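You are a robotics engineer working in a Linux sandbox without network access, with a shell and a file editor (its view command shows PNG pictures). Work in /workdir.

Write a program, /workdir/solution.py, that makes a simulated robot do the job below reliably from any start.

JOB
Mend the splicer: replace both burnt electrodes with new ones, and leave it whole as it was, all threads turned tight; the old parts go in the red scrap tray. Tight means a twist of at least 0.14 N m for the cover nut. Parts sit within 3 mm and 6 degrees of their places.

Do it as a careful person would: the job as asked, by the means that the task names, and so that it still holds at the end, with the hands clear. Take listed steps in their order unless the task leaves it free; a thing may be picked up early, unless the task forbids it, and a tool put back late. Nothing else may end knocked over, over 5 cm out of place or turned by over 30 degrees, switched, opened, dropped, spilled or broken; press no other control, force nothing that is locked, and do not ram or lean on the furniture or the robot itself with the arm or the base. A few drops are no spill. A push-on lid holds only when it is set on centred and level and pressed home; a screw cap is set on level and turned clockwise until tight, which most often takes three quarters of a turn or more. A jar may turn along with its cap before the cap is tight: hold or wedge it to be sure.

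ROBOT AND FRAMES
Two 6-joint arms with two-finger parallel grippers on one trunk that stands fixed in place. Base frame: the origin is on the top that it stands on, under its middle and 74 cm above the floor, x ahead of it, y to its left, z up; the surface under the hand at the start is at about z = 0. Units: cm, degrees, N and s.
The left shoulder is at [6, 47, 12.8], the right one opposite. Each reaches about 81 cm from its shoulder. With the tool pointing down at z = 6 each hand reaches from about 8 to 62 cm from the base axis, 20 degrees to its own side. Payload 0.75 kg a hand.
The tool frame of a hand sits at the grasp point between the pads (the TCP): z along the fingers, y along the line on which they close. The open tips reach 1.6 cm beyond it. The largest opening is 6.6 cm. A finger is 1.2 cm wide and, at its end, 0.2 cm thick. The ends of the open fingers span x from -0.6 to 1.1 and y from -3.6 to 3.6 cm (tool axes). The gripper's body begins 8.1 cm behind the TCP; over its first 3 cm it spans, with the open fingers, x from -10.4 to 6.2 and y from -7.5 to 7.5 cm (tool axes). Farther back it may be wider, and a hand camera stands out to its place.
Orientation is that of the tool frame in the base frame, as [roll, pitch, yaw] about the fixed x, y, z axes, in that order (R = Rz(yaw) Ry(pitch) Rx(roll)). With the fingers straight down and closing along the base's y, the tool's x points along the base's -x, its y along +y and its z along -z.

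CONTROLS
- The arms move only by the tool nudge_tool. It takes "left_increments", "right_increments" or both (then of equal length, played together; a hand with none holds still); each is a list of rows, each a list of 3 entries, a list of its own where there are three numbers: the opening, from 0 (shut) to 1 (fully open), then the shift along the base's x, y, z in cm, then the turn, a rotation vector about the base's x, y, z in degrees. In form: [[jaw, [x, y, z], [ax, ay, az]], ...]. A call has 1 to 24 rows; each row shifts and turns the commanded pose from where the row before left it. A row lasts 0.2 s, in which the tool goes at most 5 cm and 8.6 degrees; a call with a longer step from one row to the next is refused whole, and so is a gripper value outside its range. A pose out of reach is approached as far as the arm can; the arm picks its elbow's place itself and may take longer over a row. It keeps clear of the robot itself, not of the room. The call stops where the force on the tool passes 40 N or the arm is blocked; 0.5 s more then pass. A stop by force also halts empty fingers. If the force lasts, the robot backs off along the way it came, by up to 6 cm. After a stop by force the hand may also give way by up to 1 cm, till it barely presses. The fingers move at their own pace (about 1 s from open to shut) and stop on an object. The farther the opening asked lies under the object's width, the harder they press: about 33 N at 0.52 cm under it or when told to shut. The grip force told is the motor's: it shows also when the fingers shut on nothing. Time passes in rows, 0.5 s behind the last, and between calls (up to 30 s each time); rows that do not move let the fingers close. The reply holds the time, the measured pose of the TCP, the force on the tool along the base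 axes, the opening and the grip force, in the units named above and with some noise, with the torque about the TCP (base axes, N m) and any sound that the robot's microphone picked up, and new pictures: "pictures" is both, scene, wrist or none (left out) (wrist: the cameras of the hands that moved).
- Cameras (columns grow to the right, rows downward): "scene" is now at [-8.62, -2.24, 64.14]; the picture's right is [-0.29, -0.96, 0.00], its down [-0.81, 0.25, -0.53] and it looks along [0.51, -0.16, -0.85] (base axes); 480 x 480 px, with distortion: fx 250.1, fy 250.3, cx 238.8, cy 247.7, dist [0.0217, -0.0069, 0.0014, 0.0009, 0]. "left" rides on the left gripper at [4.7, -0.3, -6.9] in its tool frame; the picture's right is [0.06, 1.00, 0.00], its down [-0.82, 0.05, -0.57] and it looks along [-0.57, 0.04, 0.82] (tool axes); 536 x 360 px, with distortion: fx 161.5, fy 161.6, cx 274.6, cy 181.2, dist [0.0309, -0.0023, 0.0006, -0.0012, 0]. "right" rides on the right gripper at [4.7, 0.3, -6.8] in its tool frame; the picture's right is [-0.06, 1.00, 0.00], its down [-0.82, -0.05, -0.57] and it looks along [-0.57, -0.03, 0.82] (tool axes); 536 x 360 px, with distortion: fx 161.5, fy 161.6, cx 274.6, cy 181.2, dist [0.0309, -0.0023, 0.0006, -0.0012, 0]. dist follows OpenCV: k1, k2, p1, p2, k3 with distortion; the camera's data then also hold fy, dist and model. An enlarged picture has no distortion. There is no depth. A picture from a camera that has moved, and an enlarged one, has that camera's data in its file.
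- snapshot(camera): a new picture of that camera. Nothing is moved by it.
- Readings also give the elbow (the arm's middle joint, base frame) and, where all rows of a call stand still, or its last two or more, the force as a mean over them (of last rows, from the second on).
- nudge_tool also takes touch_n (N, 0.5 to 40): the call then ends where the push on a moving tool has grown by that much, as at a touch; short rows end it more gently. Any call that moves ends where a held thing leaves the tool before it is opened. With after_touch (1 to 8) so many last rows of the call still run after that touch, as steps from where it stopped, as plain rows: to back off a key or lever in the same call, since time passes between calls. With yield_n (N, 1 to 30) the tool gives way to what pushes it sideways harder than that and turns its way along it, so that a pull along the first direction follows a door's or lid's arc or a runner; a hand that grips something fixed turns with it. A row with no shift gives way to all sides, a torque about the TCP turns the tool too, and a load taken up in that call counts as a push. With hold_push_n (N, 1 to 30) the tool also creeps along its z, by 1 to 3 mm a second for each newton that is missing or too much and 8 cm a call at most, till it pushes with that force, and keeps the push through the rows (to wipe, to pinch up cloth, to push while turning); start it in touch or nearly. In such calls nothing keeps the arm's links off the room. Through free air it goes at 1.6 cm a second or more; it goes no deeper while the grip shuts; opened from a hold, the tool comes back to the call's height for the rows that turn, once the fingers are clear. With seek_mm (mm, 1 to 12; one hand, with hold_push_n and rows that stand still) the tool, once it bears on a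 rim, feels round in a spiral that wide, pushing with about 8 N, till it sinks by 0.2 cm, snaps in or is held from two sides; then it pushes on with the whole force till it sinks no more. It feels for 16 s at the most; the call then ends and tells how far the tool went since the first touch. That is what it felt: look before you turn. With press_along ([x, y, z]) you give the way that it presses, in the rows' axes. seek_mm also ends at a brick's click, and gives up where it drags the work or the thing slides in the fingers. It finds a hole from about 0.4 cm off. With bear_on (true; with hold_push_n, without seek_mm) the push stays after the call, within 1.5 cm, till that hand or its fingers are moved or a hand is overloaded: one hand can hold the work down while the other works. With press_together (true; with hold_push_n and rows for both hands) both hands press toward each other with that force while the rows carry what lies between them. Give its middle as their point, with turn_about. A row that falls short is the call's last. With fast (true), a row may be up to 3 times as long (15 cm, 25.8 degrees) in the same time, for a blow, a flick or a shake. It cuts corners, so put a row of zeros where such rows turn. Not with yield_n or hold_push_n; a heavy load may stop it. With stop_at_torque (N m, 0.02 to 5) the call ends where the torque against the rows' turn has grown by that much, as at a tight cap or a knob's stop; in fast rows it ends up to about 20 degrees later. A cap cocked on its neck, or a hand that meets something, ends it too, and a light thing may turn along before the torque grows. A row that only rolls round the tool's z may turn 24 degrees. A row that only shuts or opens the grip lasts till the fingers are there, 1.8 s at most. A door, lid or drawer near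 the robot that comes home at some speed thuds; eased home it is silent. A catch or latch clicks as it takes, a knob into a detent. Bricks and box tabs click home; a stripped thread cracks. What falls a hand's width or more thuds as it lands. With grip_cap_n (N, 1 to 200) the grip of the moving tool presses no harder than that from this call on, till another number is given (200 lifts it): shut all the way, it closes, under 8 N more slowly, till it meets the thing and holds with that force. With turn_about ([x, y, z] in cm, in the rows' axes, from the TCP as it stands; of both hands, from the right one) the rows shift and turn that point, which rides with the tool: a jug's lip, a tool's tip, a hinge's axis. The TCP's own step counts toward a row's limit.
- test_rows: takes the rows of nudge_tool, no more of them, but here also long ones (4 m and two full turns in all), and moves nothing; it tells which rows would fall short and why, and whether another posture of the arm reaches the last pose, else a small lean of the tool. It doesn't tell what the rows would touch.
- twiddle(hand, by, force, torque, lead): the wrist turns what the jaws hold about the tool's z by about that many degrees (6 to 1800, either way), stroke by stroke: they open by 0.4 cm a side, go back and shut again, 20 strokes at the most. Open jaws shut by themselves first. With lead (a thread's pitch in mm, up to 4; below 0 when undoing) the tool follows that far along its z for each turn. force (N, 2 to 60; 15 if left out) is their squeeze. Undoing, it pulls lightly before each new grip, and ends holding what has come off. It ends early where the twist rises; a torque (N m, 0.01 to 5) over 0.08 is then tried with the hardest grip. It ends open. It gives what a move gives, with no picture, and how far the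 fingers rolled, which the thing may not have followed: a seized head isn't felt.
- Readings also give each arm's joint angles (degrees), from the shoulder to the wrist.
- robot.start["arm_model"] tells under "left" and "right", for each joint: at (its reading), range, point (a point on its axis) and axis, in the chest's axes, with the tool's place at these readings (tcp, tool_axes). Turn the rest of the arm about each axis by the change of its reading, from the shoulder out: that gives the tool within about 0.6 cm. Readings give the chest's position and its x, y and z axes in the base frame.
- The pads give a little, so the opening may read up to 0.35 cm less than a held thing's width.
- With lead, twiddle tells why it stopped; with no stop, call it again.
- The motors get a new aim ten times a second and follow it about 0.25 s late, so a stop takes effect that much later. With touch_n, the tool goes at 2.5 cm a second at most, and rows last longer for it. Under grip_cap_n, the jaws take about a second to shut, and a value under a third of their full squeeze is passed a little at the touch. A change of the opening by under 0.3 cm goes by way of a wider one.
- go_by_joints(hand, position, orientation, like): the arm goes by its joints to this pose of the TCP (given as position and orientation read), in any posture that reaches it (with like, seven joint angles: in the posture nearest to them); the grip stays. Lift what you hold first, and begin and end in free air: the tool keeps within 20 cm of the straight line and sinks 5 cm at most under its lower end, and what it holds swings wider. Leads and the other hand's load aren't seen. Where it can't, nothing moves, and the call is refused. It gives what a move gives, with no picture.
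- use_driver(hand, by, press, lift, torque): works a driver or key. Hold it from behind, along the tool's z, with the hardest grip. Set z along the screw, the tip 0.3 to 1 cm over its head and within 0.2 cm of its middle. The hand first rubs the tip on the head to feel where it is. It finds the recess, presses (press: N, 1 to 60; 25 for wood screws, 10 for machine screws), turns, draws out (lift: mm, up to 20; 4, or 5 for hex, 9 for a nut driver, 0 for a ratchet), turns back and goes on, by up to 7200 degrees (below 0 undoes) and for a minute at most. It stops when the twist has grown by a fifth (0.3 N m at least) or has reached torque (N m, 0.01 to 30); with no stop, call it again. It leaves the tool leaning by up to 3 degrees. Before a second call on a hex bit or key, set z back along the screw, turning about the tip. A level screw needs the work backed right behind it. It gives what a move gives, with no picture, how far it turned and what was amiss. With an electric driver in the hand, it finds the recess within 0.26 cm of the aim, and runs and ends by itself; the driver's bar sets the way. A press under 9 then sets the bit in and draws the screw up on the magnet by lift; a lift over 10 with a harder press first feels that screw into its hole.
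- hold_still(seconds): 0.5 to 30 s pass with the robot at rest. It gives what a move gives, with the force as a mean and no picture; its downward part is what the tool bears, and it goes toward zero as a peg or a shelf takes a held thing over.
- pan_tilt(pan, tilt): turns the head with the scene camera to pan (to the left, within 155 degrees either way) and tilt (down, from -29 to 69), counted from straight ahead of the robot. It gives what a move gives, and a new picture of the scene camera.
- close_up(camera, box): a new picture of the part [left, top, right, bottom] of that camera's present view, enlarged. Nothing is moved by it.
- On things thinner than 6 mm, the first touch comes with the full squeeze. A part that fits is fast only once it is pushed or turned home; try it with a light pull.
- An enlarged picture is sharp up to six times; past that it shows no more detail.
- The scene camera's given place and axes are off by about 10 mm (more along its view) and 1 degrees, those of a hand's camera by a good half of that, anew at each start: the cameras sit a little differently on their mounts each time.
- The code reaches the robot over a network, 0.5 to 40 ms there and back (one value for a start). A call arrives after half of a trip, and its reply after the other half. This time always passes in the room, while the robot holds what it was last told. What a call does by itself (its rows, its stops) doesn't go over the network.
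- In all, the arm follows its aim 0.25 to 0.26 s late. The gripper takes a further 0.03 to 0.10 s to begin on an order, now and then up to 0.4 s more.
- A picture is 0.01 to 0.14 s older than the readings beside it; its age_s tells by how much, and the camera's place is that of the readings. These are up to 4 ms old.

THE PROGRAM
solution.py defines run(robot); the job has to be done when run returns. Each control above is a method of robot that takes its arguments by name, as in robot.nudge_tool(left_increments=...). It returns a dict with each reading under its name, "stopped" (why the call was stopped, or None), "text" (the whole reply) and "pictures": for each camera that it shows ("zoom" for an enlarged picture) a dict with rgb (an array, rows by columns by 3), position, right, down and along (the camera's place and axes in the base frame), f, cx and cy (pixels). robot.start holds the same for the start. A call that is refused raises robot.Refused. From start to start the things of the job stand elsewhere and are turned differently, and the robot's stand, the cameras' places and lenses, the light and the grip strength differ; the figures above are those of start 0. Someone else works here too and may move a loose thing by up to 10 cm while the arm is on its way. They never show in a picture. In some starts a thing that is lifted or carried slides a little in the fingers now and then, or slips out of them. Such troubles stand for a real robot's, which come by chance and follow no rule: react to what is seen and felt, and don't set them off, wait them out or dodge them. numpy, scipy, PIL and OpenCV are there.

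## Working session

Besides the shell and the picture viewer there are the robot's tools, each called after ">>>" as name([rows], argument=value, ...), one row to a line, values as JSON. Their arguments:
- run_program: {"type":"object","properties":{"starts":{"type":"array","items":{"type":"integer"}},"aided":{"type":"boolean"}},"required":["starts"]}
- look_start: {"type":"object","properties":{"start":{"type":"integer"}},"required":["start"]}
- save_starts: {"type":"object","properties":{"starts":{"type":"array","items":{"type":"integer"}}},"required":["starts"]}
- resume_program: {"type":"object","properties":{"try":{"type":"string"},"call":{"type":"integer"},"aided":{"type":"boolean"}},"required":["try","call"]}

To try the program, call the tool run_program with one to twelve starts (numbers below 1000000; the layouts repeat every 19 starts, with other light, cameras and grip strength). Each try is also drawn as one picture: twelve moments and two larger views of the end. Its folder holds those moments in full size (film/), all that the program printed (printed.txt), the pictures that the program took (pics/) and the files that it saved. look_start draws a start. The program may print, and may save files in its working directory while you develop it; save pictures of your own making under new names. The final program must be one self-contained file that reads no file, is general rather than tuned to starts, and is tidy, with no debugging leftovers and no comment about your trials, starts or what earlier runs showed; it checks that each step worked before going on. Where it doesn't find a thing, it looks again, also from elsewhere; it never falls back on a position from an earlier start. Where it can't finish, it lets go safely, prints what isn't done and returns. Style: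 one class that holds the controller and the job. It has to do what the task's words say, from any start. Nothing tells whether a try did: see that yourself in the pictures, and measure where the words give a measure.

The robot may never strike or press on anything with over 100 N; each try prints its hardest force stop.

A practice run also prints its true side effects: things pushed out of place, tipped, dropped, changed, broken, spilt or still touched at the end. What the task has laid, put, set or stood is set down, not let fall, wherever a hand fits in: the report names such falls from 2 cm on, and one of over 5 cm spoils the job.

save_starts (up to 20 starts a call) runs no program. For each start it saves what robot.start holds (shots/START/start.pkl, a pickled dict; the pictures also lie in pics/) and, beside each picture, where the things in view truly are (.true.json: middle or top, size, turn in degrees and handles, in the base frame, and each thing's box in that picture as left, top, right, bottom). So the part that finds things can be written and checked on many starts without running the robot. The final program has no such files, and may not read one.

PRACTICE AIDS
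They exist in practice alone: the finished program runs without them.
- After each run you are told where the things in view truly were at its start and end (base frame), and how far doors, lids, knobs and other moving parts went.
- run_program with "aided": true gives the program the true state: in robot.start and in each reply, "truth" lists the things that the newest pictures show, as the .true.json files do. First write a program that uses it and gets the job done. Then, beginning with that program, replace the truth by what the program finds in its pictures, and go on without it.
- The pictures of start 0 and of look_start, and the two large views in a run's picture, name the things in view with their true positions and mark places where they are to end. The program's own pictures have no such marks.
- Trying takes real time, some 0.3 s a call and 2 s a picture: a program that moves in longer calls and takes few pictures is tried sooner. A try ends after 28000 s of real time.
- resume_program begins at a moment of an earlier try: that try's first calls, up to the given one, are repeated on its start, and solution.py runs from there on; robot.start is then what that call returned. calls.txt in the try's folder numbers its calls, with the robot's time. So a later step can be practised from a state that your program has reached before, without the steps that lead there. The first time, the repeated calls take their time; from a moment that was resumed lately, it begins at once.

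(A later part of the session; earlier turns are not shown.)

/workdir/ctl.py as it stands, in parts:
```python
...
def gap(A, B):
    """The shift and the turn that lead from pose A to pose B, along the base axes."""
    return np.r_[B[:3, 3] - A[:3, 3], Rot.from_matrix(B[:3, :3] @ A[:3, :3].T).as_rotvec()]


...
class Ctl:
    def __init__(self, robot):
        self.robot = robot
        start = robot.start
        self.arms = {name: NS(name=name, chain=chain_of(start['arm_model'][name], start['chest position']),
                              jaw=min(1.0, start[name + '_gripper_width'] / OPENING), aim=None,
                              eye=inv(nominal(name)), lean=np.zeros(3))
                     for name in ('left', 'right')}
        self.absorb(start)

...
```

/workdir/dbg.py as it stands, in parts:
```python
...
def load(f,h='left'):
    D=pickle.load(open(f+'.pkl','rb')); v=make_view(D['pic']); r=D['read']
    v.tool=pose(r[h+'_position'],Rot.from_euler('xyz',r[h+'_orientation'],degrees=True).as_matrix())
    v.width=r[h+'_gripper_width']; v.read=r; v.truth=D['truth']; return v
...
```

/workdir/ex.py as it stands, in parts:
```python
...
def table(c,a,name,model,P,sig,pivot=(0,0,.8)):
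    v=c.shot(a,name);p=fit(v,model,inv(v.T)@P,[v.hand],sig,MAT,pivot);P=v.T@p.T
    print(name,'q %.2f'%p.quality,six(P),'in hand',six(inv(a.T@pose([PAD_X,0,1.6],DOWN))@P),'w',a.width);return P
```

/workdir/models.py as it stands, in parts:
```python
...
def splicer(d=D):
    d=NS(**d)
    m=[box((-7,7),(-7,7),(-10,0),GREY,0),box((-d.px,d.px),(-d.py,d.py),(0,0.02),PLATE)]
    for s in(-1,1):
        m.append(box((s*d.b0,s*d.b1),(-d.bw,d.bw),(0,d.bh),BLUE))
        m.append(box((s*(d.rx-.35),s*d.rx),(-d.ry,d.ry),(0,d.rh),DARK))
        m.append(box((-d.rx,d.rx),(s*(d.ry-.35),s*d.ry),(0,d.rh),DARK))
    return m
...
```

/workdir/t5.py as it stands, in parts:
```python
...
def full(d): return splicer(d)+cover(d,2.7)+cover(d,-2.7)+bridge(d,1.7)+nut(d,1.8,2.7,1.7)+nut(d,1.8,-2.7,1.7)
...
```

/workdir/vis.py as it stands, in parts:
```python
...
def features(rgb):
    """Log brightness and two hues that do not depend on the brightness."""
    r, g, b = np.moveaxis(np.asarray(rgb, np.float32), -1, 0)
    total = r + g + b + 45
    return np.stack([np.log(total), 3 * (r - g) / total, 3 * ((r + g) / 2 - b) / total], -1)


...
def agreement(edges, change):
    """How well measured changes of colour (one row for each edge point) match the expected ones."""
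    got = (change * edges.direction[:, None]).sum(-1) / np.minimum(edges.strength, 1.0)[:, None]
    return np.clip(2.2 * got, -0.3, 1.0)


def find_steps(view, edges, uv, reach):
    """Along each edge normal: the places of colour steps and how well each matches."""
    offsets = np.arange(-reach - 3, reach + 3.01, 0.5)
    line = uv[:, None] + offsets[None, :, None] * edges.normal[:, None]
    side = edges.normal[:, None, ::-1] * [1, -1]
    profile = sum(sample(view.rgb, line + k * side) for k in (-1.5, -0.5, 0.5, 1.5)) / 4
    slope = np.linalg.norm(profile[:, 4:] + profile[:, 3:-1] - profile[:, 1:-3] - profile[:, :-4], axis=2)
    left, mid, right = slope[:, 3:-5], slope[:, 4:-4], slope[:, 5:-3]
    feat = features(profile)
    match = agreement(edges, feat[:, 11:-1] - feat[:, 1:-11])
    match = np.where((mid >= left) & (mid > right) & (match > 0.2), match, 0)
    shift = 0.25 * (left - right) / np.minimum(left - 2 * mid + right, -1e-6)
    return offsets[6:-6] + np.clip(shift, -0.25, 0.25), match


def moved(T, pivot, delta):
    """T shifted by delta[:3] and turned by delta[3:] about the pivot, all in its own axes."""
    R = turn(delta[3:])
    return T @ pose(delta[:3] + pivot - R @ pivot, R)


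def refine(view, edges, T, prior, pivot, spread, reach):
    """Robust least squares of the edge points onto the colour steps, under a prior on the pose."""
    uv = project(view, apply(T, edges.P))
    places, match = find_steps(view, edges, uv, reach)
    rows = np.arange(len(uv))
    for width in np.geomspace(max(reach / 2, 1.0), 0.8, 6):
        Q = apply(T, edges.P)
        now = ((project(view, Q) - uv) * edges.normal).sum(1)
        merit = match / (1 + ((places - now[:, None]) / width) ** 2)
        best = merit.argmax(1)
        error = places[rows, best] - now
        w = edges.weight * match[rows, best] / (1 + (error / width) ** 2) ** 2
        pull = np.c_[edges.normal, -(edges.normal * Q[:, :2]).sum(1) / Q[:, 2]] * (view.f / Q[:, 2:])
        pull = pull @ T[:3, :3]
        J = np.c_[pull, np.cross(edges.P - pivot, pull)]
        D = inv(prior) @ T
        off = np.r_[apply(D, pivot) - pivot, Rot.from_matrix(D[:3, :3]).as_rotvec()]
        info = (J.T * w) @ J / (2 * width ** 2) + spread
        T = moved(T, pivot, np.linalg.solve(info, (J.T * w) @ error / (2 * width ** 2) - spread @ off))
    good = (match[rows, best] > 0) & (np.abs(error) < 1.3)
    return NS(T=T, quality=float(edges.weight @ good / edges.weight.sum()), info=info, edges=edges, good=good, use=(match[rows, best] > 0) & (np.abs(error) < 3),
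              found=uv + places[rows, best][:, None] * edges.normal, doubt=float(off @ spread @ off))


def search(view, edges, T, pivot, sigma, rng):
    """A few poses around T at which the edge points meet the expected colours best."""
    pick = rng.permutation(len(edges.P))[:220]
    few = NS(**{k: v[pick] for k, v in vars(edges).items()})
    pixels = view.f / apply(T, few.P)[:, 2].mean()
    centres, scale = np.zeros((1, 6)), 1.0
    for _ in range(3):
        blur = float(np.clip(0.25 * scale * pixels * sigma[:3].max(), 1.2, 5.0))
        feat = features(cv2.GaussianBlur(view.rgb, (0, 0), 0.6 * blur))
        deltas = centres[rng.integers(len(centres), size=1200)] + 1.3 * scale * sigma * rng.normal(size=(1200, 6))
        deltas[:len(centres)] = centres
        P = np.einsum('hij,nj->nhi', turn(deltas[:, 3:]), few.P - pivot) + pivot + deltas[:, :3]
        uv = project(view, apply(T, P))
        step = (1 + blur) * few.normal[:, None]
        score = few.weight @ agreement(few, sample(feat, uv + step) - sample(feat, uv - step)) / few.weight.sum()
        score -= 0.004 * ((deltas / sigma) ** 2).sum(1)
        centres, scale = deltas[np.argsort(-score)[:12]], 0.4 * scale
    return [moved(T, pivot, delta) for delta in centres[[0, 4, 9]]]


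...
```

View /tmp/h.png

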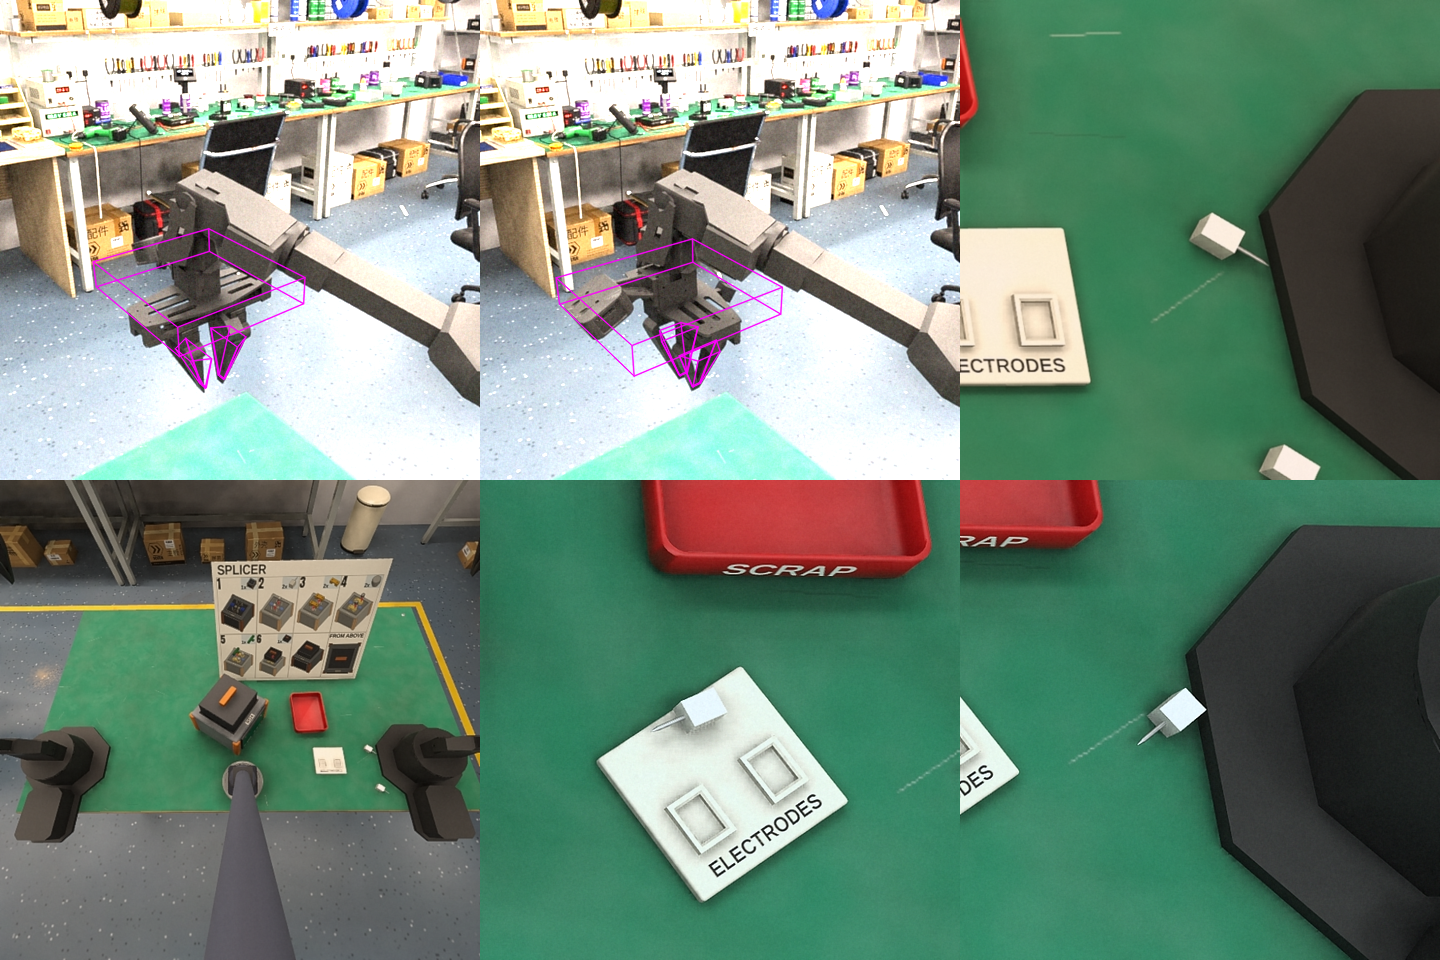

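```bash
cd /workdir && rm -f /tmp/h.png /tmp/m.png; grep -n "35" runs/015_start0/solution.py; grep -i -m12 "pull\|free\|rise" runs/015_start0/printed.txt | cut -c1-200; ls runs/02[56]*/z*.pkl | sed 's/.*_//' | sort | uniq -c; python3 - <<'EOF'
from dbg import *
import glob
L=lambda f:pickle.load(open(glob.glob(f)[0],'rb')).rgb
a=np.hstack([L('runs/025_start24/z*_body.pkl'),L('runs/026_start34/z*_body.pkl'),L('runs/025_start22/z*_electrode.pkl'),L('runs/025_start22/z[2-9]*_electrode.pkl')])
b=np.hstack([cv2.resize(L(f),(480,322)) for f in('runs/025_start24/f_left_44.pkl','runs/026_start34/f_right_15.pkl','runs/025_start29/f_right_44.pkl','runs/025_start29/f_left_15.pkl')])
cv2.imwrite('/tmp/v1.png',np.vstack([a,b])[...,::-1])
EOF
```

```text
15:        c.follow(a,[a.q-np.radians([0,.35,0,0,0,0])]);c.show(a,'pull')
pull 223.4 [22.62, 1.81, 14.67] [-178.6, 1.2, -92.0] F [2.6, -7.8, -5.6] T [0.09, -0.04, -0.02] w 2.04 32.9 
pull 246.4 [22.59, 1.74, 14.94] [-178.4, 0.9, -92.2] F [1.0, -2.9, -3.2] T [-0.23, -0.02, -0.02] w 2.05 32.4 
pull 269.1 [22.6, 1.74, 15.23] [-178.1, 0.6, -92.2] F [4.3, -10.3, -1.1] T [-0.02, -0.03, -0.02] w 2.04 32.8 
     19 body.pkl
     38 electrode.pkl
      2 holder.pkl
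     12 tray.pkl
```

View /tmp/v1.png

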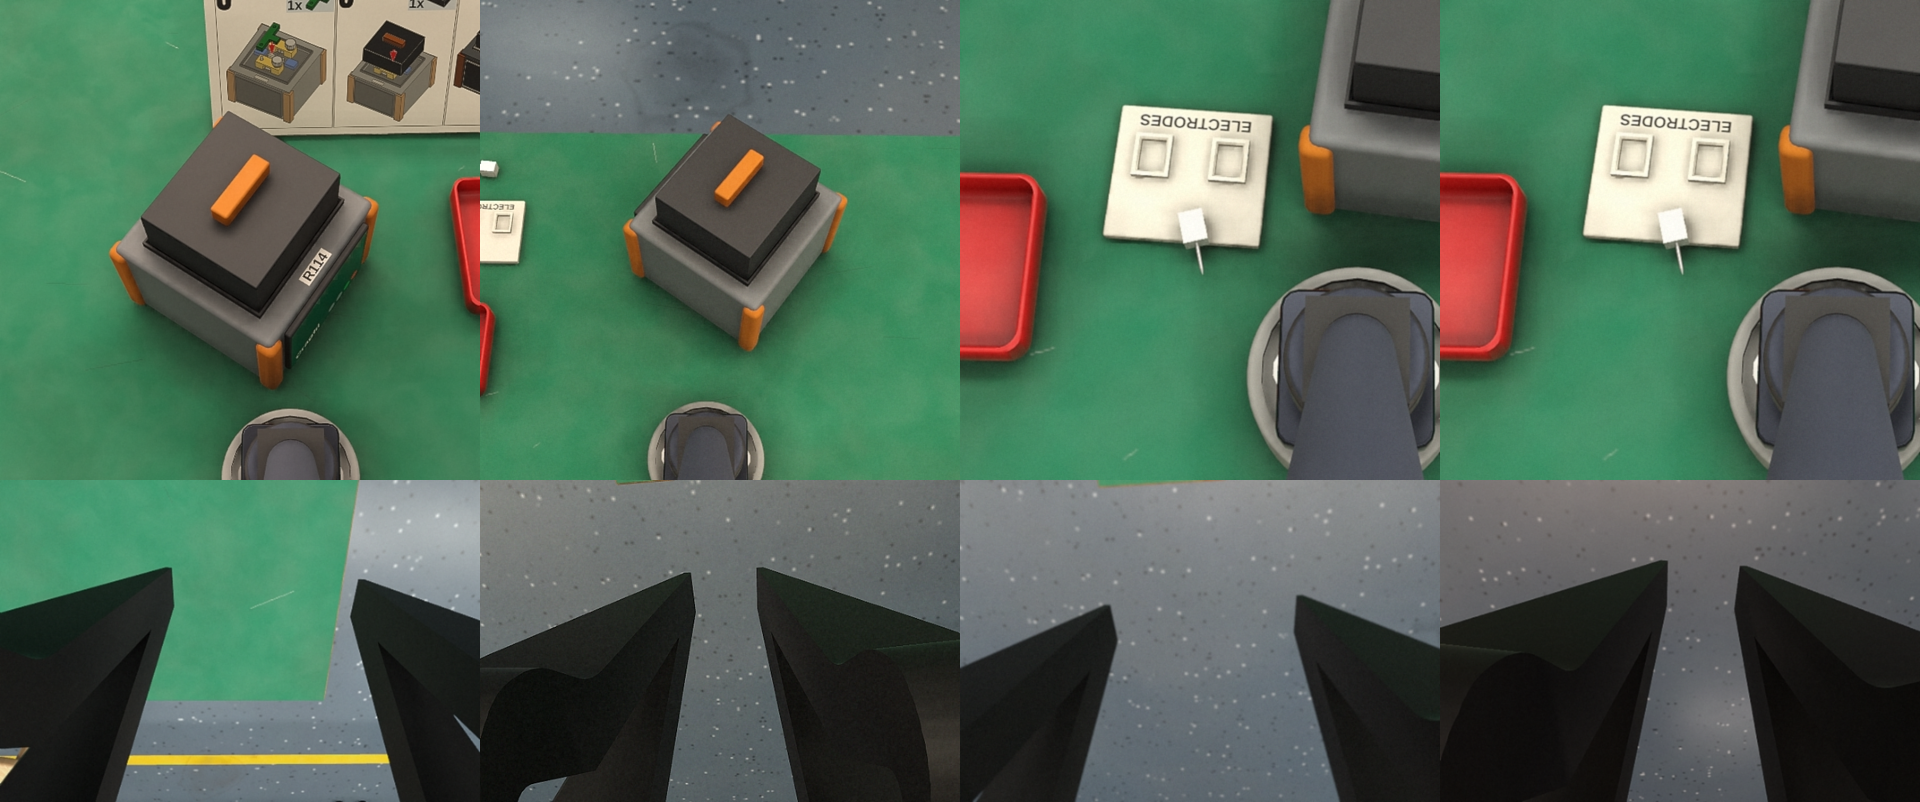

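```bash
cd /workdir && cat runs/015_start0/solution.py | tail -n 14; cut -c1-120 runs/015_start0/printed.txt | head -24; mkdir -p src && cat > src/a_vision.py <<'EOF'
"""Mends a fusion splicer: takes it apart, swaps its two electrodes and puts it together again.

Every thing is a set of convex solids whose edges are fitted to the pictures. The head camera finds the things,
the hand cameras guide each grip and each fit. Lengths are in cm; poses are 4 x 4 matrices.
"""
from types import SimpleNamespace as NS

import cv2
import numpy as np
from scipy.spatial import ConvexHull
from scipy.spatial.transform import Rotation as Rot


# ---------------------------------------------------------------- poses and solids

def pose(p=(0, 0, 0), R=np.eye(3)):
    p, R = np.asarray(p, float), np.asarray(R, float)
    T = np.zeros(np.broadcast_shapes(p.shape[:-1], R.shape[:-2]) + (4, 4))
    T[..., :3, :3], T[..., :3, 3], T[..., 3, 3] = R, p, 1
    return T


def turn(vector):
    vector = np.asarray(vector, float)
    return Rot.from_rotvec(vector.reshape(-1, 3)).as_matrix().reshape(vector.shape + (3,))


def about(axis, angle):
    return turn(np.multiply.outer(angle, np.eye(3)[axis]))


def at(x=0.0, y=0.0, z=0.0, yaw=0.0):
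    """A level pose; the yaw is in degrees."""
    return pose(np.stack(np.broadcast_arrays(x, y, z), -1), about(2, np.radians(yaw)))


def heading(T):
    return np.degrees(np.arctan2(T[..., 1, 0], T[..., 0, 0]))


def levelled(T, z=None):
    return at(T[0, 3], T[1, 3], T[2, 3] if z is None else z, heading(T))


def inv(T):
    return np.linalg.inv(T)


def apply(T, P):
    return np.asarray(P, float) @ T[:3, :3].T + T[:3, 3]


def gap(A, B):
    """The shift and the turn that lead from pose A to pose B, along the base axes."""
    return np.r_[B[:3, 3] - A[:3, 3], Rot.from_matrix(B[:3, :3] @ A[:3, :3].T).as_rotvec()]


def apart(A, B):
    return float(np.hypot(*(A[:2, 3] - B[:2, 3])))


def blend(A, B, part):
    d = np.multiply.outer(part, gap(A, B))
    return pose(A[:3, 3] + d[..., :3], turn(d[..., 3:]) @ A[:3, :3])


def moved(T, pivot, delta):
    """T shifted by delta[:3] and turned by delta[3:] about the pivot, all in its own axes."""
    R = turn(delta[3:])
    return T @ pose(delta[:3] + pivot - R @ pivot, R)


def solid(points, colour=(0, 0, 0), weight=1.0):
    """A convex body: its corners, its face planes, its edges, and how much these count in a fit."""
    points = np.array(points, float)
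    hull = ConvexHull(points)
    planes, face = [], []
    for equation in hull.equations:
        same = [k for k, plane in enumerate(planes) if np.abs(plane - equation).max() < 1e-4]
        face.append(same[0] if same else len(planes))
        if not same:
            planes.append(equation)
    edges = {tuple(sorted(np.delete(corners, k))) + tuple(sorted((face[t], face[n])))
             for t, corners in enumerate(hull.simplices) for k, n in enumerate(hull.neighbors[t])
             if face[t] != face[n]}
    return NS(points=points, planes=np.array(planes), edges=np.array(sorted(edges)),
              colour=np.array(colour, float), weight=weight)


def box(x, y, z, colour=(0, 0, 0), weight=1.0):
    """A box between two bounds along each axis; a single number stands for both its signs."""
    x, y, z = ((-bounds, bounds) if np.isscalar(bounds) else bounds for bounds in (x, y, z))
    return solid([(a, b, c) for a in x for b in y for c in z], colour, weight)


def lathe(x, y, rings, colour=(0, 0, 0), weight=1.0, sides=8):
    angles = np.arange(sides) * 2 * np.pi / sides
    return solid([(x + r * np.cos(a), y + r * np.sin(a), z) for r, z in rings for a in angles], colour, weight)


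def placed(model, T):
    return [NS(**{**vars(s), 'points': apply(T, s.points), 'planes': s.planes @ inv(T)}) for s in model]


def wireframe(model, spacing):
    """Points along all edges of a model."""
    ends = np.vstack([s.points[s.edges[:, :2]] for s in model])
    points = np.vstack([np.linspace(a, b, int(np.linalg.norm(b - a) / spacing) + 2) for a, b in ends])
    return np.unique(points.round(2), axis=0)


def distance(points, solids):
    """For each point a lower bound of its distance from the solids; below zero inside one."""
    nearest = np.full(points.shape[:-1], 99.0, np.float32)
    flat = points.reshape(-1, 3).T.astype(np.float32)
    for s in solids:
        planes = s.planes.astype(np.float32)
        nearest = np.minimum(nearest, (planes[:, :3] @ flat + planes[:, 3:]).max(0).reshape(nearest.shape))
    return nearest


# ---------------------------------------------------------------- fitting a model to a picture

def features(rgb):
    """Log brightness and two hues that do not depend on the brightness."""
    r, g, b = np.moveaxis(np.asarray(rgb, np.float32), -1, 0)
    total = r + g + b + 45
    return np.stack([np.log(total), 3 * (r - g) / total, 3 * ((r + g) / 2 - b) / total], -1)


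def make_view(picture):
    rgb = np.ascontiguousarray(picture['rgb']).astype(np.float32)
    axes = Rot.from_matrix(np.c_[picture['right'], picture['down'], picture['along']]).as_matrix()
    return NS(rgb=rgb, f=float(picture['f']), c=np.array([picture['cx'], picture['cy']], float),
              size=np.array(rgb.shape[1::-1]), T=pose(picture['position'], axes), fingers=[])


def project(view, P):
    """Pixels of points in the camera's frame."""
    return view.c + view.f * P[..., :2] / np.maximum(P[..., 2:], 0.1)


def pixels(view, P):
    """Pixels of points in the base frame."""
    return project(view, apply(inv(view.T), P))


def rays(view, uv):
    uv = np.asarray(uv, float)
    return np.concatenate([(uv - view.c) / view.f, np.ones(uv.shape[:-1] + (1,))], -1)


def sample(image, uv, border=cv2.BORDER_REPLICATE):
    uv = np.ascontiguousarray(uv, np.float32)
    return cv2.remap(image, uv[..., 0], uv[..., 1], cv2.INTER_LINEAR, borderMode=border)


def cast(scene, directions):
    """Where rays from the camera meet (model, pose) pairs: depth, body, how level its face is; and the bodies."""
    bodies = [(s, T) for model, T in scene for s in model]
    depth = np.full(len(directions), np.inf)
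    index = np.full(len(directions), -1)
    up = np.ones(len(directions))
    for k, (s, T) in enumerate(bodies):
        normals = s.planes[:, :3] @ T[:3, :3].T
        rate = normals @ directions.T
        t = (normals @ T[:3, 3] - s.planes[:, 3])[:, None] / np.where(np.abs(rate) < 1e-9, 1e-9, rate)
        entering = np.where(rate < 0, t, -np.inf)
        near, far = entering.max(0), np.where(rate >= 0, t, np.inf).min(0)
        hit = (near < far) & (near > 0) & (near < depth)
        depth[hit], index[hit] = near[hit], k
        up[hit] = s.planes[entering[:, hit].argmax(0), 2]
    return depth, index, up, [s for s, _ in bodies]


def outline(view, model, T, others, backdrop, spacing=5.0):
    """Points on the model's visible edges, with the change of colour expected across each; None if too few."""
    eye = inv(T)[:3, 3]
    ends, owner = [], []
    for k, s in enumerate(model):
        front = s.planes[:, :3] @ eye + s.planes[:, 3] > 0
        a, b = s.edges[:, 2], s.edges[:, 3]
        sharp = (s.planes[a, :3] * s.planes[b, :3]).sum(1) < 0.6
        shown = s.edges[((front[a] != front[b]) | (front[a] & sharp)) & (s.weight > 0), :2]
        ends.append(s.points[shown])
        owner += [k] * len(shown)
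    ends = np.vstack(ends)
    seen = apply(T, ends)
    tangent = np.diff(project(view, seen), axis=1)[:, 0]
    length = np.linalg.norm(tangent, axis=1)
    count = np.where(seen[..., 2].min(1) > 0.5, np.clip(np.round(length / spacing), length > 2, 120), 0).astype(int)
    edge = np.repeat(np.arange(len(ends)), count)
    along = (np.arange(len(edge)) - (np.cumsum(count) - count)[edge] + 0.5) / count[edge]
    P = ends[edge, 0] + along[:, None] * (ends[edge, 1] - ends[edge, 0])
    uv = project(view, apply(T, P))
    inside = ((uv > 4) & (uv < view.size - 5)).all(1)
    P, uv, edge = P[inside], uv[inside], edge[inside]
    normal, owner = tangent[edge, ::-1] * [1, -1] / length[edge, None], np.array(owner, int)[edge]
    probes = uv + np.array([-2.2, -0.6, 0.6, 2.2])[:, None, None] * normal
    depth, index, up, bodies = cast([(model, T)] + others, rays(view, probes).reshape(-1, 3))
    depth, index, up = (x.reshape(4, -1) for x in (depth, index, up))
    colours = np.array([s.colour for s in bodies] + [backdrop], float)[index]
    shaded = features(colours * (0.55 + 0.45 * np.clip(up, 0, 1))[..., None])
    change = shaded[2] - shaded[1]
    trust = np.where(np.linalg.norm(change[:, 1:], axis=1) > 0.4, 0.3, 1.0)
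    change[:, 0] *= trust
    strength = np.linalg.norm(change, axis=1)
    plain = np.maximum(np.abs(shaded[0] - shaded[1]).max(1), np.abs(shaded[3] - shaded[2]).max(1)) < 0.25
    keep = (depth[1:3] > apply(T, P)[:, 2] - 0.25).all(0) & (index[1:3] == owner).any(0) & plain & (strength > 0.2)
    if keep.sum() < 12:
        return None
    weight = np.array([s.weight for s in model])[owner] * np.where((colours[1] == colours[2]).all(1), 0.35, 1.0)
    direction = change / np.maximum(strength, 1e-6)[:, None]
    direction[:, 0] *= trust
    return NS(P=P[keep], normal=normal[keep], direction=direction[keep], strength=strength[keep], weight=weight[keep])


def agreement(edges, change):
    """How well measured changes of colour (one row for each edge point) match the expected ones."""
    got = (change * edges.direction[:, None]).sum(-1) / np.minimum(edges.strength, 1.0)[:, None]
    return np.clip(2.2 * got, -0.3, 1.0)


def find_steps(view, edges, uv, reach):
    """Along each edge normal: the places of colour steps and how well each matches."""
    offsets = np.arange(-reach - 3, reach + 3.01, 0.5)
    line = uv[:, None] + offsets[None, :, None] * edges.normal[:, None]
    side = edges.normal[:, None, ::-1] * [1, -1]
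    profile = sum(sample(view.rgb, line + k * side) for k in (-1.5, -0.5, 0.5, 1.5)) / 4
    slope = np.linalg.norm(profile[:, 4:] + profile[:, 3:-1] - profile[:, 1:-3] - profile[:, :-4], axis=2)
    left, mid, right = slope[:, 3:-5], slope[:, 4:-4], slope[:, 5:-3]
    feat = features(profile)
    match = agreement(edges, feat[:, 11:-1] - feat[:, 1:-11])
    match = np.where((mid >= left) & (mid > right) & (match > 0.2), match, 0)
    shift = 0.25 * (left - right) / np.minimum(left - 2 * mid + right, -1e-6)
    return offsets[6:-6] + np.clip(shift, -0.25, 0.25), match


def refine(view, edges, T, prior, pivot, sigma, reach):
    """Robust least squares of the edge points onto the colour steps, under a prior on the pose."""
    uv = project(view, apply(T, edges.P))
    places, match = find_steps(view, edges, uv, reach)
    rows = np.arange(len(uv))
    for width in np.geomspace(max(reach / 2, 1.0), 0.8, 6):
        Q = apply(T, edges.P)
        now = ((project(view, Q) - uv) * edges.normal).sum(1)
        best = (match / (1 + ((places - now[:, None]) / width) ** 2)).argmax(1)
        error = places[rows, best] - now
        w = edges.weight * match[rows, best] / (1 + (error / width) ** 2) ** 2 / (2 * width ** 2)
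        pull = np.c_[edges.normal, -(edges.normal * Q[:, :2]).sum(1) / Q[:, 2]] * (view.f / Q[:, 2:]) @ T[:3, :3]
        J = np.c_[pull, np.cross(edges.P - pivot, pull)]
        D = inv(prior) @ T
        off = np.r_[apply(D, pivot) - pivot, Rot.from_matrix(D[:3, :3]).as_rotvec()]
        step = np.linalg.solve((J.T * w) @ J + np.diag(sigma ** -2), (J.T * w) @ error - off / sigma ** 2)
        T = moved(T, pivot, step)
    good = (match[rows, best] > 0) & (np.abs(error) < 1.3)
    return NS(T=T, edges=edges, good=good, quality=float(edges.weight @ good / edges.weight.sum()),
              doubt=float(((off / sigma) ** 2).sum()))


def search(view, edges, T, pivot, sigma):
    """A few poses around T at which the edge points meet the expected colours best."""
    rng = np.random.default_rng(0)
    pick = rng.permutation(len(edges.P))[:220]
    few = NS(**{key: value[pick] for key, value in vars(edges).items()})
    per_cm = view.f / apply(T, few.P)[:, 2].mean()
    centres, scale = np.zeros((1, 6)), 1.0
    for _ in range(3):
        blur = float(np.clip(0.25 * scale * per_cm * sigma[:3].max(), 1.2, 5.0))
        feat = features(cv2.GaussianBlur(view.rgb, (0, 0), 0.6 * blur))
        deltas = centres[rng.integers(len(centres), size=1200)] + 1.3 * scale * sigma * rng.normal(size=(1200, 6))
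        deltas[:len(centres)] = centres
        P = ((few.P - pivot) @ turn(deltas[:, 3:]).swapaxes(1, 2)).swapaxes(0, 1) + pivot + deltas[:, :3]
        uv = project(view, apply(T, P))
        step = (1 + blur) * few.normal[:, None]
        score = few.weight @ agreement(few, sample(feat, uv + step) - sample(feat, uv - step)) / few.weight.sum()
        score -= 0.004 * ((deltas / sigma) ** 2).sum(1)
        centres, scale = deltas[np.argsort(-score)[:12]], 0.4 * scale
    return [moved(T, pivot, delta) for delta in centres[[0, 4, 9]]]


def fit(view, model, prior, others, spread, pivot, backdrop):
    """The model's pose near the prior, and the share of its edges that the picture confirms.

    Poses are in the base frame. The spread is that of the prior: across and up (cm), tilt and yaw (degrees).
    """
    across, up, tilt, yaw = spread
    sigma, pivot = np.r_[across, across, up, np.radians([tilt, tilt, yaw])], np.array(pivot, float)
    into_camera = inv(view.T)
    start, others = into_camera @ prior, [(other, into_camera @ T) for other, T in others]
    edges = outline(view, model, start, others, backdrop)
    if edges is None:
        return NS(T=prior, quality=0.0, doubt=0.0)
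    starts = [start] + search(view, edges, start, pivot, sigma)
    result = max((refine(view, edges, T, start, pivot, sigma, 6) for T in starts), key=merit)
    for reach in (5, 3):
        edges = outline(view, model, result.T, others, backdrop, 4.0)
        if edges is None:
            return NS(T=prior, quality=0.0, doubt=0.0)
        result = refine(view, edges, result.T, start, pivot, sigma, reach)
    result.T = view.T @ result.T
    return result


def merit(result):
    return result.quality - 0.004 * result.doubt


# ---------------------------------------------------------------- finding things by their colour

def chart(view, image, centre, half, step):
    """A one-channel image of the view, redrawn on a level square round the centre; and its cells' places."""
    ticks = np.arange(-half, half + step / 2, step)
    places = np.stack(np.broadcast_arrays(ticks[:, None], ticks, 0.0), -1) + centre
    return sample(image.astype(np.float32), pixels(view, places), cv2.BORDER_CONSTANT), places


def mat_mask(view):
    _, red, yellow = np.moveaxis(features(cv2.GaussianBlur(view.rgb, (0, 0), 0.7)), -1, 0)
    return (red < -0.3) & (red > -1.15) & (np.abs(yellow) < 0.45)


def likeness(view, colour):
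    """For each pixel how like the colour it is: by hue, and for a grey or white also by brightness."""
    feat, wanted = features(view.rgb), features(colour)
    like = np.exp(-((feat[..., 1:] - wanted[1:]) ** 2).sum(-1) / 0.18)
    return like if np.abs(wanted[1:]).max() > 0.2 else like * view.rgb.min(-1) / 255


def blobs(view, cue, centre, half, count):
    """The places round the centre that stand out most as patches of the cue's colour and size."""
    step = cue.size / 6
    like, places = chart(view, likeness(view, cue.colour), centre, half + cue.size, step)
    score = cv2.GaussianBlur(like, (0, 0), 2) - cv2.GaussianBlur(like, (0, 0), 5)
    peaks = (score == cv2.dilate(score, np.ones((7, 7)))) & (score > 0.01)
    peaks &= np.linalg.norm(places - centre, axis=-1) < half
    return places[peaks][np.argsort(-score[peaks])[:count]]


def silhouette_fit(view, model, weights, middle):
    """The level pose near the middle at which the model's silhouette covers the largest sum of the weights."""
    small = cv2.resize(weights.astype(np.float32), None, fx=0.5, fy=0.5, interpolation=cv2.INTER_AREA)

    def covered(x):
        mask = np.zeros(small.shape, np.uint8)
        for s in model:
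            uv = pixels(view, apply(at(x[0], x[1], 0, x[2]), s.points)) / 2
            cv2.fillConvexPoly(mask, cv2.convexHull(np.int32(8 * np.clip(uv, -2000, 2000))), 1, shift=3)
        return float(small[mask > 0].sum())

    def climb(x, sizes):
        score = covered(x)
        for size in sizes:
            for step in np.tile(np.vstack([np.eye(3), -np.eye(3)]) * [size, size, 3 * size], (3, 1)):
                while (better := covered(x + step)) > score:
                    x, score = x + step, better
        return score, tuple(x)

    rough = sorted((climb(np.r_[middle[:2], yaw], (4, 2)) for yaw in range(0, 360, 30)), reverse=True)
    _, (x, y, yaw) = max(climb(np.array(x), (1, 0.5, 0.25)) for _, x in rough[:4])
    return at(x, y, 0, yaw)


EOF
cat > src/b_things.py <<'EOF'
# ---------------------------------------------------------------- the things

MAT, GREY, DARK, PLATE, BLACK = (65, 160, 115), (160, 163, 165), (62, 62, 64), (88, 88, 88), (30, 32, 30)
BLUE, BRASS, GREEN, ORANGE, RED = (55, 90, 210), (235, 190, 50), (20, 160, 50), (235, 140, 55), (200, 45, 45)
WHITE, CREAM, STEEL, BROWN, SOOT = (245, 245, 240), (190, 190, 180), (185, 185, 185), (170, 105, 70), (50, 35, 30)
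DECK_HEIGHT = 10.0
TRAY_FLOOR = 0.4
DOWN = np.diag([-1.0, 1.0, -1.0])
TIPS = np.array([0.3, 0.0, 1.6])


def tips(x, y, z, yaw):
    """The upright tool's pose with the middle between its finger tips at this place."""
    return at(x, y, z, yaw) @ pose(R=DOWN) @ pose(-TIPS)


def fingers(width):
    corners = ((0.5, 0, 1.6), (0.5, 0.153, 1.6), (2.38, 0.508, -3.4), (1.4, 2.43, -3.4))
    return [solid([(TIPS[0] + a * x, side * (width / 2 + y), z) for a in (-1, 1) for x, y, z in corners], BLACK)
            for side in (-1, 1)]


def thing(name, model, colour, size, height, turns, bulk=None, **more):
    """A thing on the table. It is found by a patch of this colour, size and height, and looks the same after
    turns degrees; the hand keeps clear of its bulk."""
    bulk = bulk or [solid(np.vstack([s.points for s in model]))]
    radius = max(np.hypot(*s.points[:, :2].T).max() for s in bulk)
    return NS(name=name, model=model, bulk=bulk, radius=radius, turns=turns, T=None, seated=False,
              cue=NS(colour=colour, size=size, height=height), pivot=(0, 0, height), **more)


def make_splicer():
    """The body, with its origin in the middle of the deck, the guide pins at -x and the studs at +x."""
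    model = [box(7, 7, (-DECK_HEIGHT, 0), GREY, 0), box(4.9, 4.5, (0, 0.02), PLATE)]
    for s in (-1, 1):
        model += [box((s * 2.27, s * 4.6), 0.9, (0, 0.8), BLUE), box((s * 0.4, s * 1.7), 0.42, (0, 0.55), WHITE),
                  box((s * 5.25, s * 5.6), 5.2, (0, 0.47), DARK), box(5.6, (s * 4.85, s * 5.2), (0, 0.47), DARK),
                  lathe(1.8, s * 2.7, [(0.3, 0), (0.3, 2.0), (0.2, 2.22)], STEEL, 0),
                  lathe(-1.8, s * 2.7, [(0.25, 0), (0.25, 2.4), (0.15, 2.6)], STEEL, 0)]
        for a in (-1, 1):
            model += [box((a * 0.7, a * 0.9), (s * 1.6, s * 3.8), (0, 0.3), BRASS),
                      box(0.9, (s * 2.7 + a * 0.9, s * 2.7 + a * 1.1), (0, 0.3), BRASS),
                      lathe(s * 6.6, a * 6.6, [(0.85, -DECK_HEIGHT), (0.85, -0.6)], ORANGE, 0)]
    return thing('splicer', model, BLUE, 7.0, 0.8, 180, [box(7.5, 7.5, (-DECK_HEIGHT, 0.8)), box(2.1, 3, (0, 2.6))])


def make_tray():
    rim = [(a * x, b * y) for a in (-1, 1) for b in (-1, 1) for x, y in ((6, 3.6), (5.74, 4.24), (5.1, 4.5))]
    return thing('scrap tray', [solid([(x, y, z) for x, y in rim for z in (0, 2.5)], RED)], RED, 10.0, 1.5, 180)


def make_holder():
    return thing('electrode holder', [box(4, 3.6, (0, 0.6), CREAM)], WHITE, 7.5, 0.6, 180, [box(4, 3.6, (0, 0.8))])


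def make_leaflet():
    board = solid([(x, y + thick, z) for x in (-21, 21) for y, z in ((-9.65, 0), (3.6, 26.5)) for thick in (0, 0.3)])
    return thing('leaflet', [board, box(17, 9.65, (0, 0.3))], WHITE, 30.0, 13.0, 360)


def make_pole():
    rings = [[(3.6, 0), (3.6, 0.01)], [(5.8, 0), (5.8, 2.5)]]
    foot, plate = (lathe(0, 0, ring) for ring in rings)
    return [solid(np.vstack([foot.points, foot.points + [-24, 0, 55]])), plate]


def part(name, model, colour, size, height, turns, seat, grasps, opening, width, entry, squeeze=200, bulk=None):
    """A part of the splicer. Its seat is given in the splicer's frame and its grasps in its own. The fingers come
    with this opening and hold it at this width; it meets its guides when it is entry above its seat."""
    return thing(name, model, colour, size, height, turns, bulk, seat=seat, grasps=grasps, opening=opening,
                 width=width, entry=entry, squeeze=squeeze)


def make_hood():
    model = [box(5.2, 4.8, (0, 4.5), (85, 85, 85)), box(2.52, 0.7, (4.5, 5.75), ORANGE)]
    return part('wind hood', model, ORANGE, 2.6, 5.75, 180, at(), [tips(0, 0, 4.75, yaw) for yaw in (0, 180)],
                3.4, 1.32, 0.6, bulk=model)


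def make_bridge():
    model = [box((-2.5, -1.1), 3.6, (0, 0.95), GREEN), box((-1.1, 0.58), 0.7, (0.2, 0.95), GREEN)]
    bridge = part('mirror bridge', model, GREEN, 3.0, 0.95, 360, at(z=1.7),
                  [tips(-0.25, 0, 0.2, yaw) for yaw in (0, 180)], 2.6, 1.28, 0.9)
    bridge.pivot = (-1.4, 0, 0.95)
    return bridge


def make_nut(side):
    model = [lathe(0, 0, [(1.015, 1.77), (1.015, 1.8)], (225, 225, 225), sides=16),
             lathe(0, 0, [(1.09, 0.8), (1.09, 1.55), (1.0, 1.77)], (100, 100, 100), 0, 16),
             lathe(0, 0, [(0.75, 0), (0.75, 0.8)], (100, 100, 100), 0)]
    grasps = [at(yaw=yaw) @ tips(-TIPS[0], 0, 0.88, 0) for yaw in range(0, 360, 30)]
    return part('cover nut', model, STEEL, 2.0, 1.8, 0, at(1.8, side * 2.7, 1.7), grasps, 3.3, 2.04, 0.55,
                bulk=[lathe(0, 0, [(1.15, 0), (1.15, 1.8)])])


def make_cover(side):
    model = [box((s * 0.97, s * 2.68), 1.1, (0, 1.7), BRASS) for s in (-1, 1)] + [box(0.97, 1.1, (1.3, 1.7), BRASS)]
    return part('electrode cover', model, BRASS, 3.2, 1.7, 180, at(0, side * 2.7, 0, 90 - 90 * side),
                [tips(0, 0, 0.8, yaw) for yaw in (90, -90)], 6.6, 5.22, 2.6)


def make_electrode(name, side, block, needle):
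    point = [(r * np.cos(a), y, 0.62 + r * np.sin(a))
             for a in np.arange(6) * np.pi / 3 for r, y in ((0.09, -0.8), (0.09, -2.05), (0.04, -2.4))]
    model = [box(0.6, 0.8, (0, 1.2), block), solid(point, needle)]
    return part(name, model, block, 1.5, 1.2, 360, at(0, side * 2.7, 0, 90 - 90 * side),
                [tips(0, 0, 0.88, yaw) for yaw in (0, 180)], 2.3, 1.51, 0.6, squeeze=20, bulk=model)


EOF
cat > lib.py <<'EOF'
import glob,pickle,time,json
for _f in sorted(glob.glob('/workdir/src/[a-d]_*.py')): exec(compile(open(_f).read(),_f,'exec'))
np.set_printoptions(precision=2,suppress=True,linewidth=200)
def six(T): return np.r_[T[:3,3],Rot.from_matrix(T[:3,:3]).as_rotvec(degrees=True)]
def load(f):
    v=pickle.load(open(f,'rb'))
    if hasattr(v,'jpg'): v.rgb=cv2.imdecode(v.jpg,1)[...,::-1]
    v.rgb=np.ascontiguousarray(v.rgb).astype(np.float32)
    if not hasattr(v,'fingers'): v.fingers=[]
    return v
def draw(v,res,k=1,im=None):
    if im is None: im=cv2.resize(v.rgb.astype(np.uint8),None,fx=k,fy=k,interpolation=cv2.INTER_CUBIC)
    if getattr(res,'edges',None) is not None:
        uv=pixels(v,apply(res.T,res.edges.P))
        for p,g in zip(uv,res.good): cv2.circle(im,tuple(int(a*8) for a in (p+.5)*k-.5),7,(0,255,255) if g else (255,0,0),-1,16,3)
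    return im
def wire(v,model,T,k=1,im=None,col=(255,0,255)):
    if im is None: im=cv2.resize(v.rgb.astype(np.uint8),None,fx=k,fy=k,interpolation=cv2.INTER_CUBIC)
    for s in model:
        uv=np.clip((pixels(v,apply(T,s.points))+.5)*k-.5,-5000,5000)
        for i,j,_,_ in s.edges: cv2.line(im,tuple(int(a*8) for a in uv[i]),tuple(int(a*8) for a in uv[j]),col,1,16,3)
    return im
def sheet(ims,cols,out,w=None):
    if w: ims=[cv2.resize(i,(w,int(w*i.shape[0]/i.shape[1])),interpolation=cv2.INTER_AREA) for i in ims]
    H=max(i.shape[0] for i in ims);W=max(i.shape[1] for i in ims)
    ims=[np.pad(i,((0,H-i.shape[0]),(0,W-i.shape[1]),(0,0))) for i in ims]
    while len(ims)%cols: ims.append(ims[0]*0)
    cv2.imwrite(out,np.vstack([np.hstack(ims[i:i+cols]) for i in range(0,len(ims),cols)])[...,::-1])
def truth(layout):
    T={}
    for f in glob.glob(f'/workdir/shots/{layout}/pics/*.true.json')+glob.glob(f'/workdir/runs/02[56]_start{layout+19}/*.pkl'):
        if f.endswith('pkl'): j=pickle.load(open(f,'rb')).truth or []
        else: j=json.load(open(f)); j=j if isinstance(j,list) else j.get('things',j)
        for t in j:
            if 'centre' in t: T[(t['name'],tuple(t['centre']))]=t
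    out={}
    for (n,_),t in T.items(): out.setdefault(n,[]).append(t)
    return out
EOF
cat > t14.py <<'EOF'
from lib import *
def nominal(h):
    sg=1 if h=='left' else -1
    return pose([4.7,-.3*sg,-6.8],Rot.from_matrix(np.array([[.06*sg,.998,0],[-.817,.049*sg,-.575],[-.574,.035*sg,.818]]).T).as_matrix())
for d in sorted(glob.glob('runs/02[56]_start*'))[::2]:
    for h in('left','right'):
        o=[]
        for w in(44,15):
            v=load(f'{d}/f_{h}_{w}.pkl');v.T=nominal(h)
            r=fit(v,fingers(w/10),np.eye(4),[],(.4,.4,.6,.6),TIPS,GREY);o.append('%.2f %s %s'%(r.quality,apply(r.T,TIPS)-TIPS,six(r.T)[3:]))
        print(d[-2:],h[0],' | '.join(o))
from types import SimpleNamespace
for n in('a0','h2','h3'):
    v=load(f'runs/024_start0/{n}.pkl');v.T=inv(v.hand[1]);r=fit(v,fingers(v.width),np.eye(4),[],(.4,.4,.6,.6),TIPS,GREY);print('%.2f'%r.quality,apply(r.T,TIPS)-TIPS,six(r.T)[3:])
EOF
python3 t14.py
```

```text
    S=c.anchor(a,base+nuts,S,'b0',.3)
    yaw=six(inv(S)@a.T@pose([0,0,0],DOWN))[5]
    c.line(a,S@tips(1.8,2.7,2.95,yaw,0),step=.5);c.settle(a,S@tips(1.8,2.7,2.95,yaw,0));c.relax(a)
    S=c.anchor(a,base+nuts,S,'b1')
    for k in range(8):
        c.grip(a,0);c.show(a,'grip')
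        c.roll(a,300);c.show(a,'turn');c.truth('nut')
        z=a.T[2,3]
        c.follow(a,[a.q-np.radians([0,.35,0,0,0,0])]);c.show(a,'pull')
        if a.T[2,3]-z>.15: break
        c.relax(a);c.grip(a,3.2);c.show(a,'open')
        c.roll(a,-300);c.show(a,'back')
    c.shot(a,'d0')
    c.line(a,shifted(a.T,[0,0,2]),step=.4);c.show(a,'lift');c.shot(a,'e0');c.truth('nut','body')
sync 206.2 [22.59, 1.62, 16.93] [-177.5, 0.4, -32.0] F [-1.2, 3.9, -3.3] T [-0.09, 0.07, 0.0] w 3.24 0.1 
b0 q 0.92 [ 19.79   3.23  10.14   1.71  -0.3  -82.01] tool in S [   2.04    2.94    5.15   -1.57    0.64 -130.  ]
   settle 0 [-0.    0.1   0.01] 0.22
   settle 1 [-0.    0.09  0.02] 0.22
   settle 2 [ 0.04 -0.03  0.11] 0.15
b1 q 0.86 [ 19.78   3.2   10.12   2.05  -0.27 -82.21] tool in S [   1.93    2.96    2.84    0.18   -0.21 -129.77]
grip 213.0 [22.53, 1.75, 14.6] [-178.4, -0.4, -32.1] F [-1.9, 5.6, -0.7] T [-0.25, -0.13, 0.01] w 2.04 32.9 
turn 222.5 [22.62, 1.81, 14.67] [-178.6, 1.2, -92.1] F [2.3, -6.8, 3.0] T [0.13, -0.08, -0.06] w 2.04 32.6 
   T cover nut [16.9, 0.8, 12.6] -83.0 0
   T cover nut [22.3, 1.4, 13.1] -100.0 0
pull 223.4 [22.62, 1.81, 14.67] [-178.6, 1.2, -92.0] F [2.6, -7.8, -5.6] T [0.09, -0.04, -0.02] w 2.04 32.9 
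open 225.5 [22.59, 1.8, 14.67] [-178.6, 1.2, -92.0] F [-1.3, 2.1, -0.8] T [-0.11, -0.13, 0.0] w 3.24 0.0 
back 235.0 [22.61, 1.73, 14.82] [-178.4, -0.7, -31.9] F [0.8, -1.1, 1.1] T [0.05, -0.09, -0.01] w 3.24 0.1 
grip 235.9 [22.59, 1.69, 14.82] [-178.4, -0.8, -32.2] F [2.0, -5.4, 3.4] T [0.17, 0.22, -0.02] w 2.05 33.0 
turn 245.5 [22.59, 1.74, 14.86] [-178.4, 0.9, -92.2] F [-0.6, 2.5, 0.9] T [-0.09, -0.08, -0.04] w 2.05 32.9 
   T cover nut [16.9, 0.8, 12.6] -83.0 0
   T cover nut [22.2, 1.5, 13.1] -160.0 1
pull 246.4 [22.59, 1.74, 14.94] [-178.4, 0.9, -92.2] F [1.0, -2.9, -3.2] T [-0.23, -0.02, -0.02] w 2.05 32.4 
open 248.1 [22.63, 1.75, 14.95] [-178.2, 0.9, -92.2] F [0.4, 0.4, -0.6] T [-0.09, 0.04, 0.0] w 3.25 0.0 
back 257.7 [22.51, 1.74, 15.0] [-178.6, -0.9, -32.4] F [-0.1, 1.4, -0.3] T [0.1, 0.07, -0.02] w 3.25 0.1 
grip 258.7 [22.56, 1.75, 15.01] [-178.5, -1.0, -32.3] F [-0.4, 2.4, -1.3] T [-0.03, 0.1, -0.01] w 2.04 33.2 
turn 268.1 [22.55, 1.76, 15.05] [-178.2, 0.8, -92.3] F [-1.9, 6.5, 0.0] T [-0.24, -0.06, 0.01] w 2.04 33.2 
   T cover nut [16.9, 0.8, 12.6] -83.0 0
   T cover nut [22.2, 1.5, 13.1] 139.0 1
19 l 0.40 [ 0.95 -0.64 -0.83] [ 0.6   0.46 -0.27] | 0.66 [ 1.05 -0.65 -0.74] [-0.14 -0.28  0.23]
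19 r 0.59 [ 0.55  0.4  -0.46] [-0.38 -0.63  0.01] | 0.82 [ 0.53  0.4  -0.41] [-0.12  1.13 -0.02]
21 l 0.56 [0.4  0.36 0.56] [ 0.54 -0.29 -0.04] | 0.54 [0.42 0.35 0.3 ] [ 0.54 -0.1   0.06]
21 r 0.98 [-0.54  0.5   0.64] [ 0.39  0.86 -0.18] | 0.91 [-0.6  0.5  0.8] [ 0.9  -0.54 -0.06]
23 l 0.85 [-0.36  0.25  0.65] [-0.23  0.91  0.06] | 0.69 [-0.38  0.23  0.7 ] [ 0.16  0.17 -0.43]
23 r 0.57 [0.04 0.19 0.06] [-0.21 -0.67 -0.17] | 0.78 [0.06 0.2  0.26] [0.3  0.32 0.75]
25 l 0.58 [0.47 0.17 0.1 ] [-0.16 -0.06  0.31] | 0.60 [0.45 0.17 0.13] [-0.26  0.2   0.03]
25 r 0.60 [ 0.16 -0.78  0.42] [-0.17 -0.33  0.26] | 0.61 [ 0.13 -0.79  0.5 ] [-0.25 -0.38  0.08]
27 l 0.54 [ 0.75 -0.12 -0.42] [ 0.09 -0.38  0.2 ] | 0.81 [ 0.75 -0.14 -0.34] [-0.54  2.21 -0.37]
27 r 0.81 [-0.29 -0.2   0.27] [-0.1   0.82 -0.14] | 0.78 [-0.34 -0.18  0.39] [-0.19 -0.09  0.69]
29 l 0.57 [ 0.59  0.15 -0.06] [ 0.04 -0.54  0.17] | 0.60 [0.6  0.15 0.14] [0.16 0.37 0.1 ]
29 r 0.83 [-0.54 -0.21  0.75] [-0.94  0.45 -0.27] | 0.88 [-0.56 -0.19  0.79] [-0.04 -0.18  1.29]
31 l 0.94 [-0.26  0.11 -0.15] [-0.51  0.52  0.14] | 1.00 [-0.31  0.11 -0.05] [-0.66 -1.08 -0.66]
31 r 0.96 [-0.89 -0.4  -0.21] [-0.2  -0.05 -0.43] | 0.86 [-0.96 -0.39 -0.08] [-0.42 -0.62  0.04]
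33 l 0.93 [-0.22  0.13 -0.33] [-0.08  0.25  0.15] | 1.00 [-0.3   0.11 -0.16] [-0.32 -1.07 -0.72]
33 r 0.69 [ 1.17  0.16 -0.44] [-0.22 -0.14  0.43] | 0.64 [ 1.13  0.16 -0.36] [-0.21 -0.28  0.43]
35 l 0.55 [ 0.26 -0.01  0.06] [-0.61 -0.73  0.14] | 0.68 [0.28 0.   0.33] [-1.07  1.1  -0.09]
35 r 1.00 [-0.77  0.36 -0.41] [-0.15 -0.26 -0.23] | 0.82 [-0.84  0.36 -0.2 ] [ 0.16 -0.33  0.03]
37 l 0.31 [0.45 0.06 0.02] [ 0.46 -0.35  0.15] | 0.34 [ 0.3  -0.33  0.02] [ 0.26 -0.79  0.13]
37 r 0.90 [-0.19  0.48  0.33] [ 0.41  1.42 -0.24] | 0.87 [-0.24  0.49  0.44] [ 0.03 -0.7  -0.58]
0.69 [ 0.07  0.01 -0.19] [-0.3   1.45  0.22]
0.75 [ 0.08  0.01 -0.19] [-0.08  2.07  0.2 ]
0.76 [ 0.07  0.   -0.17] [-0.06  2.07  0.14]
```

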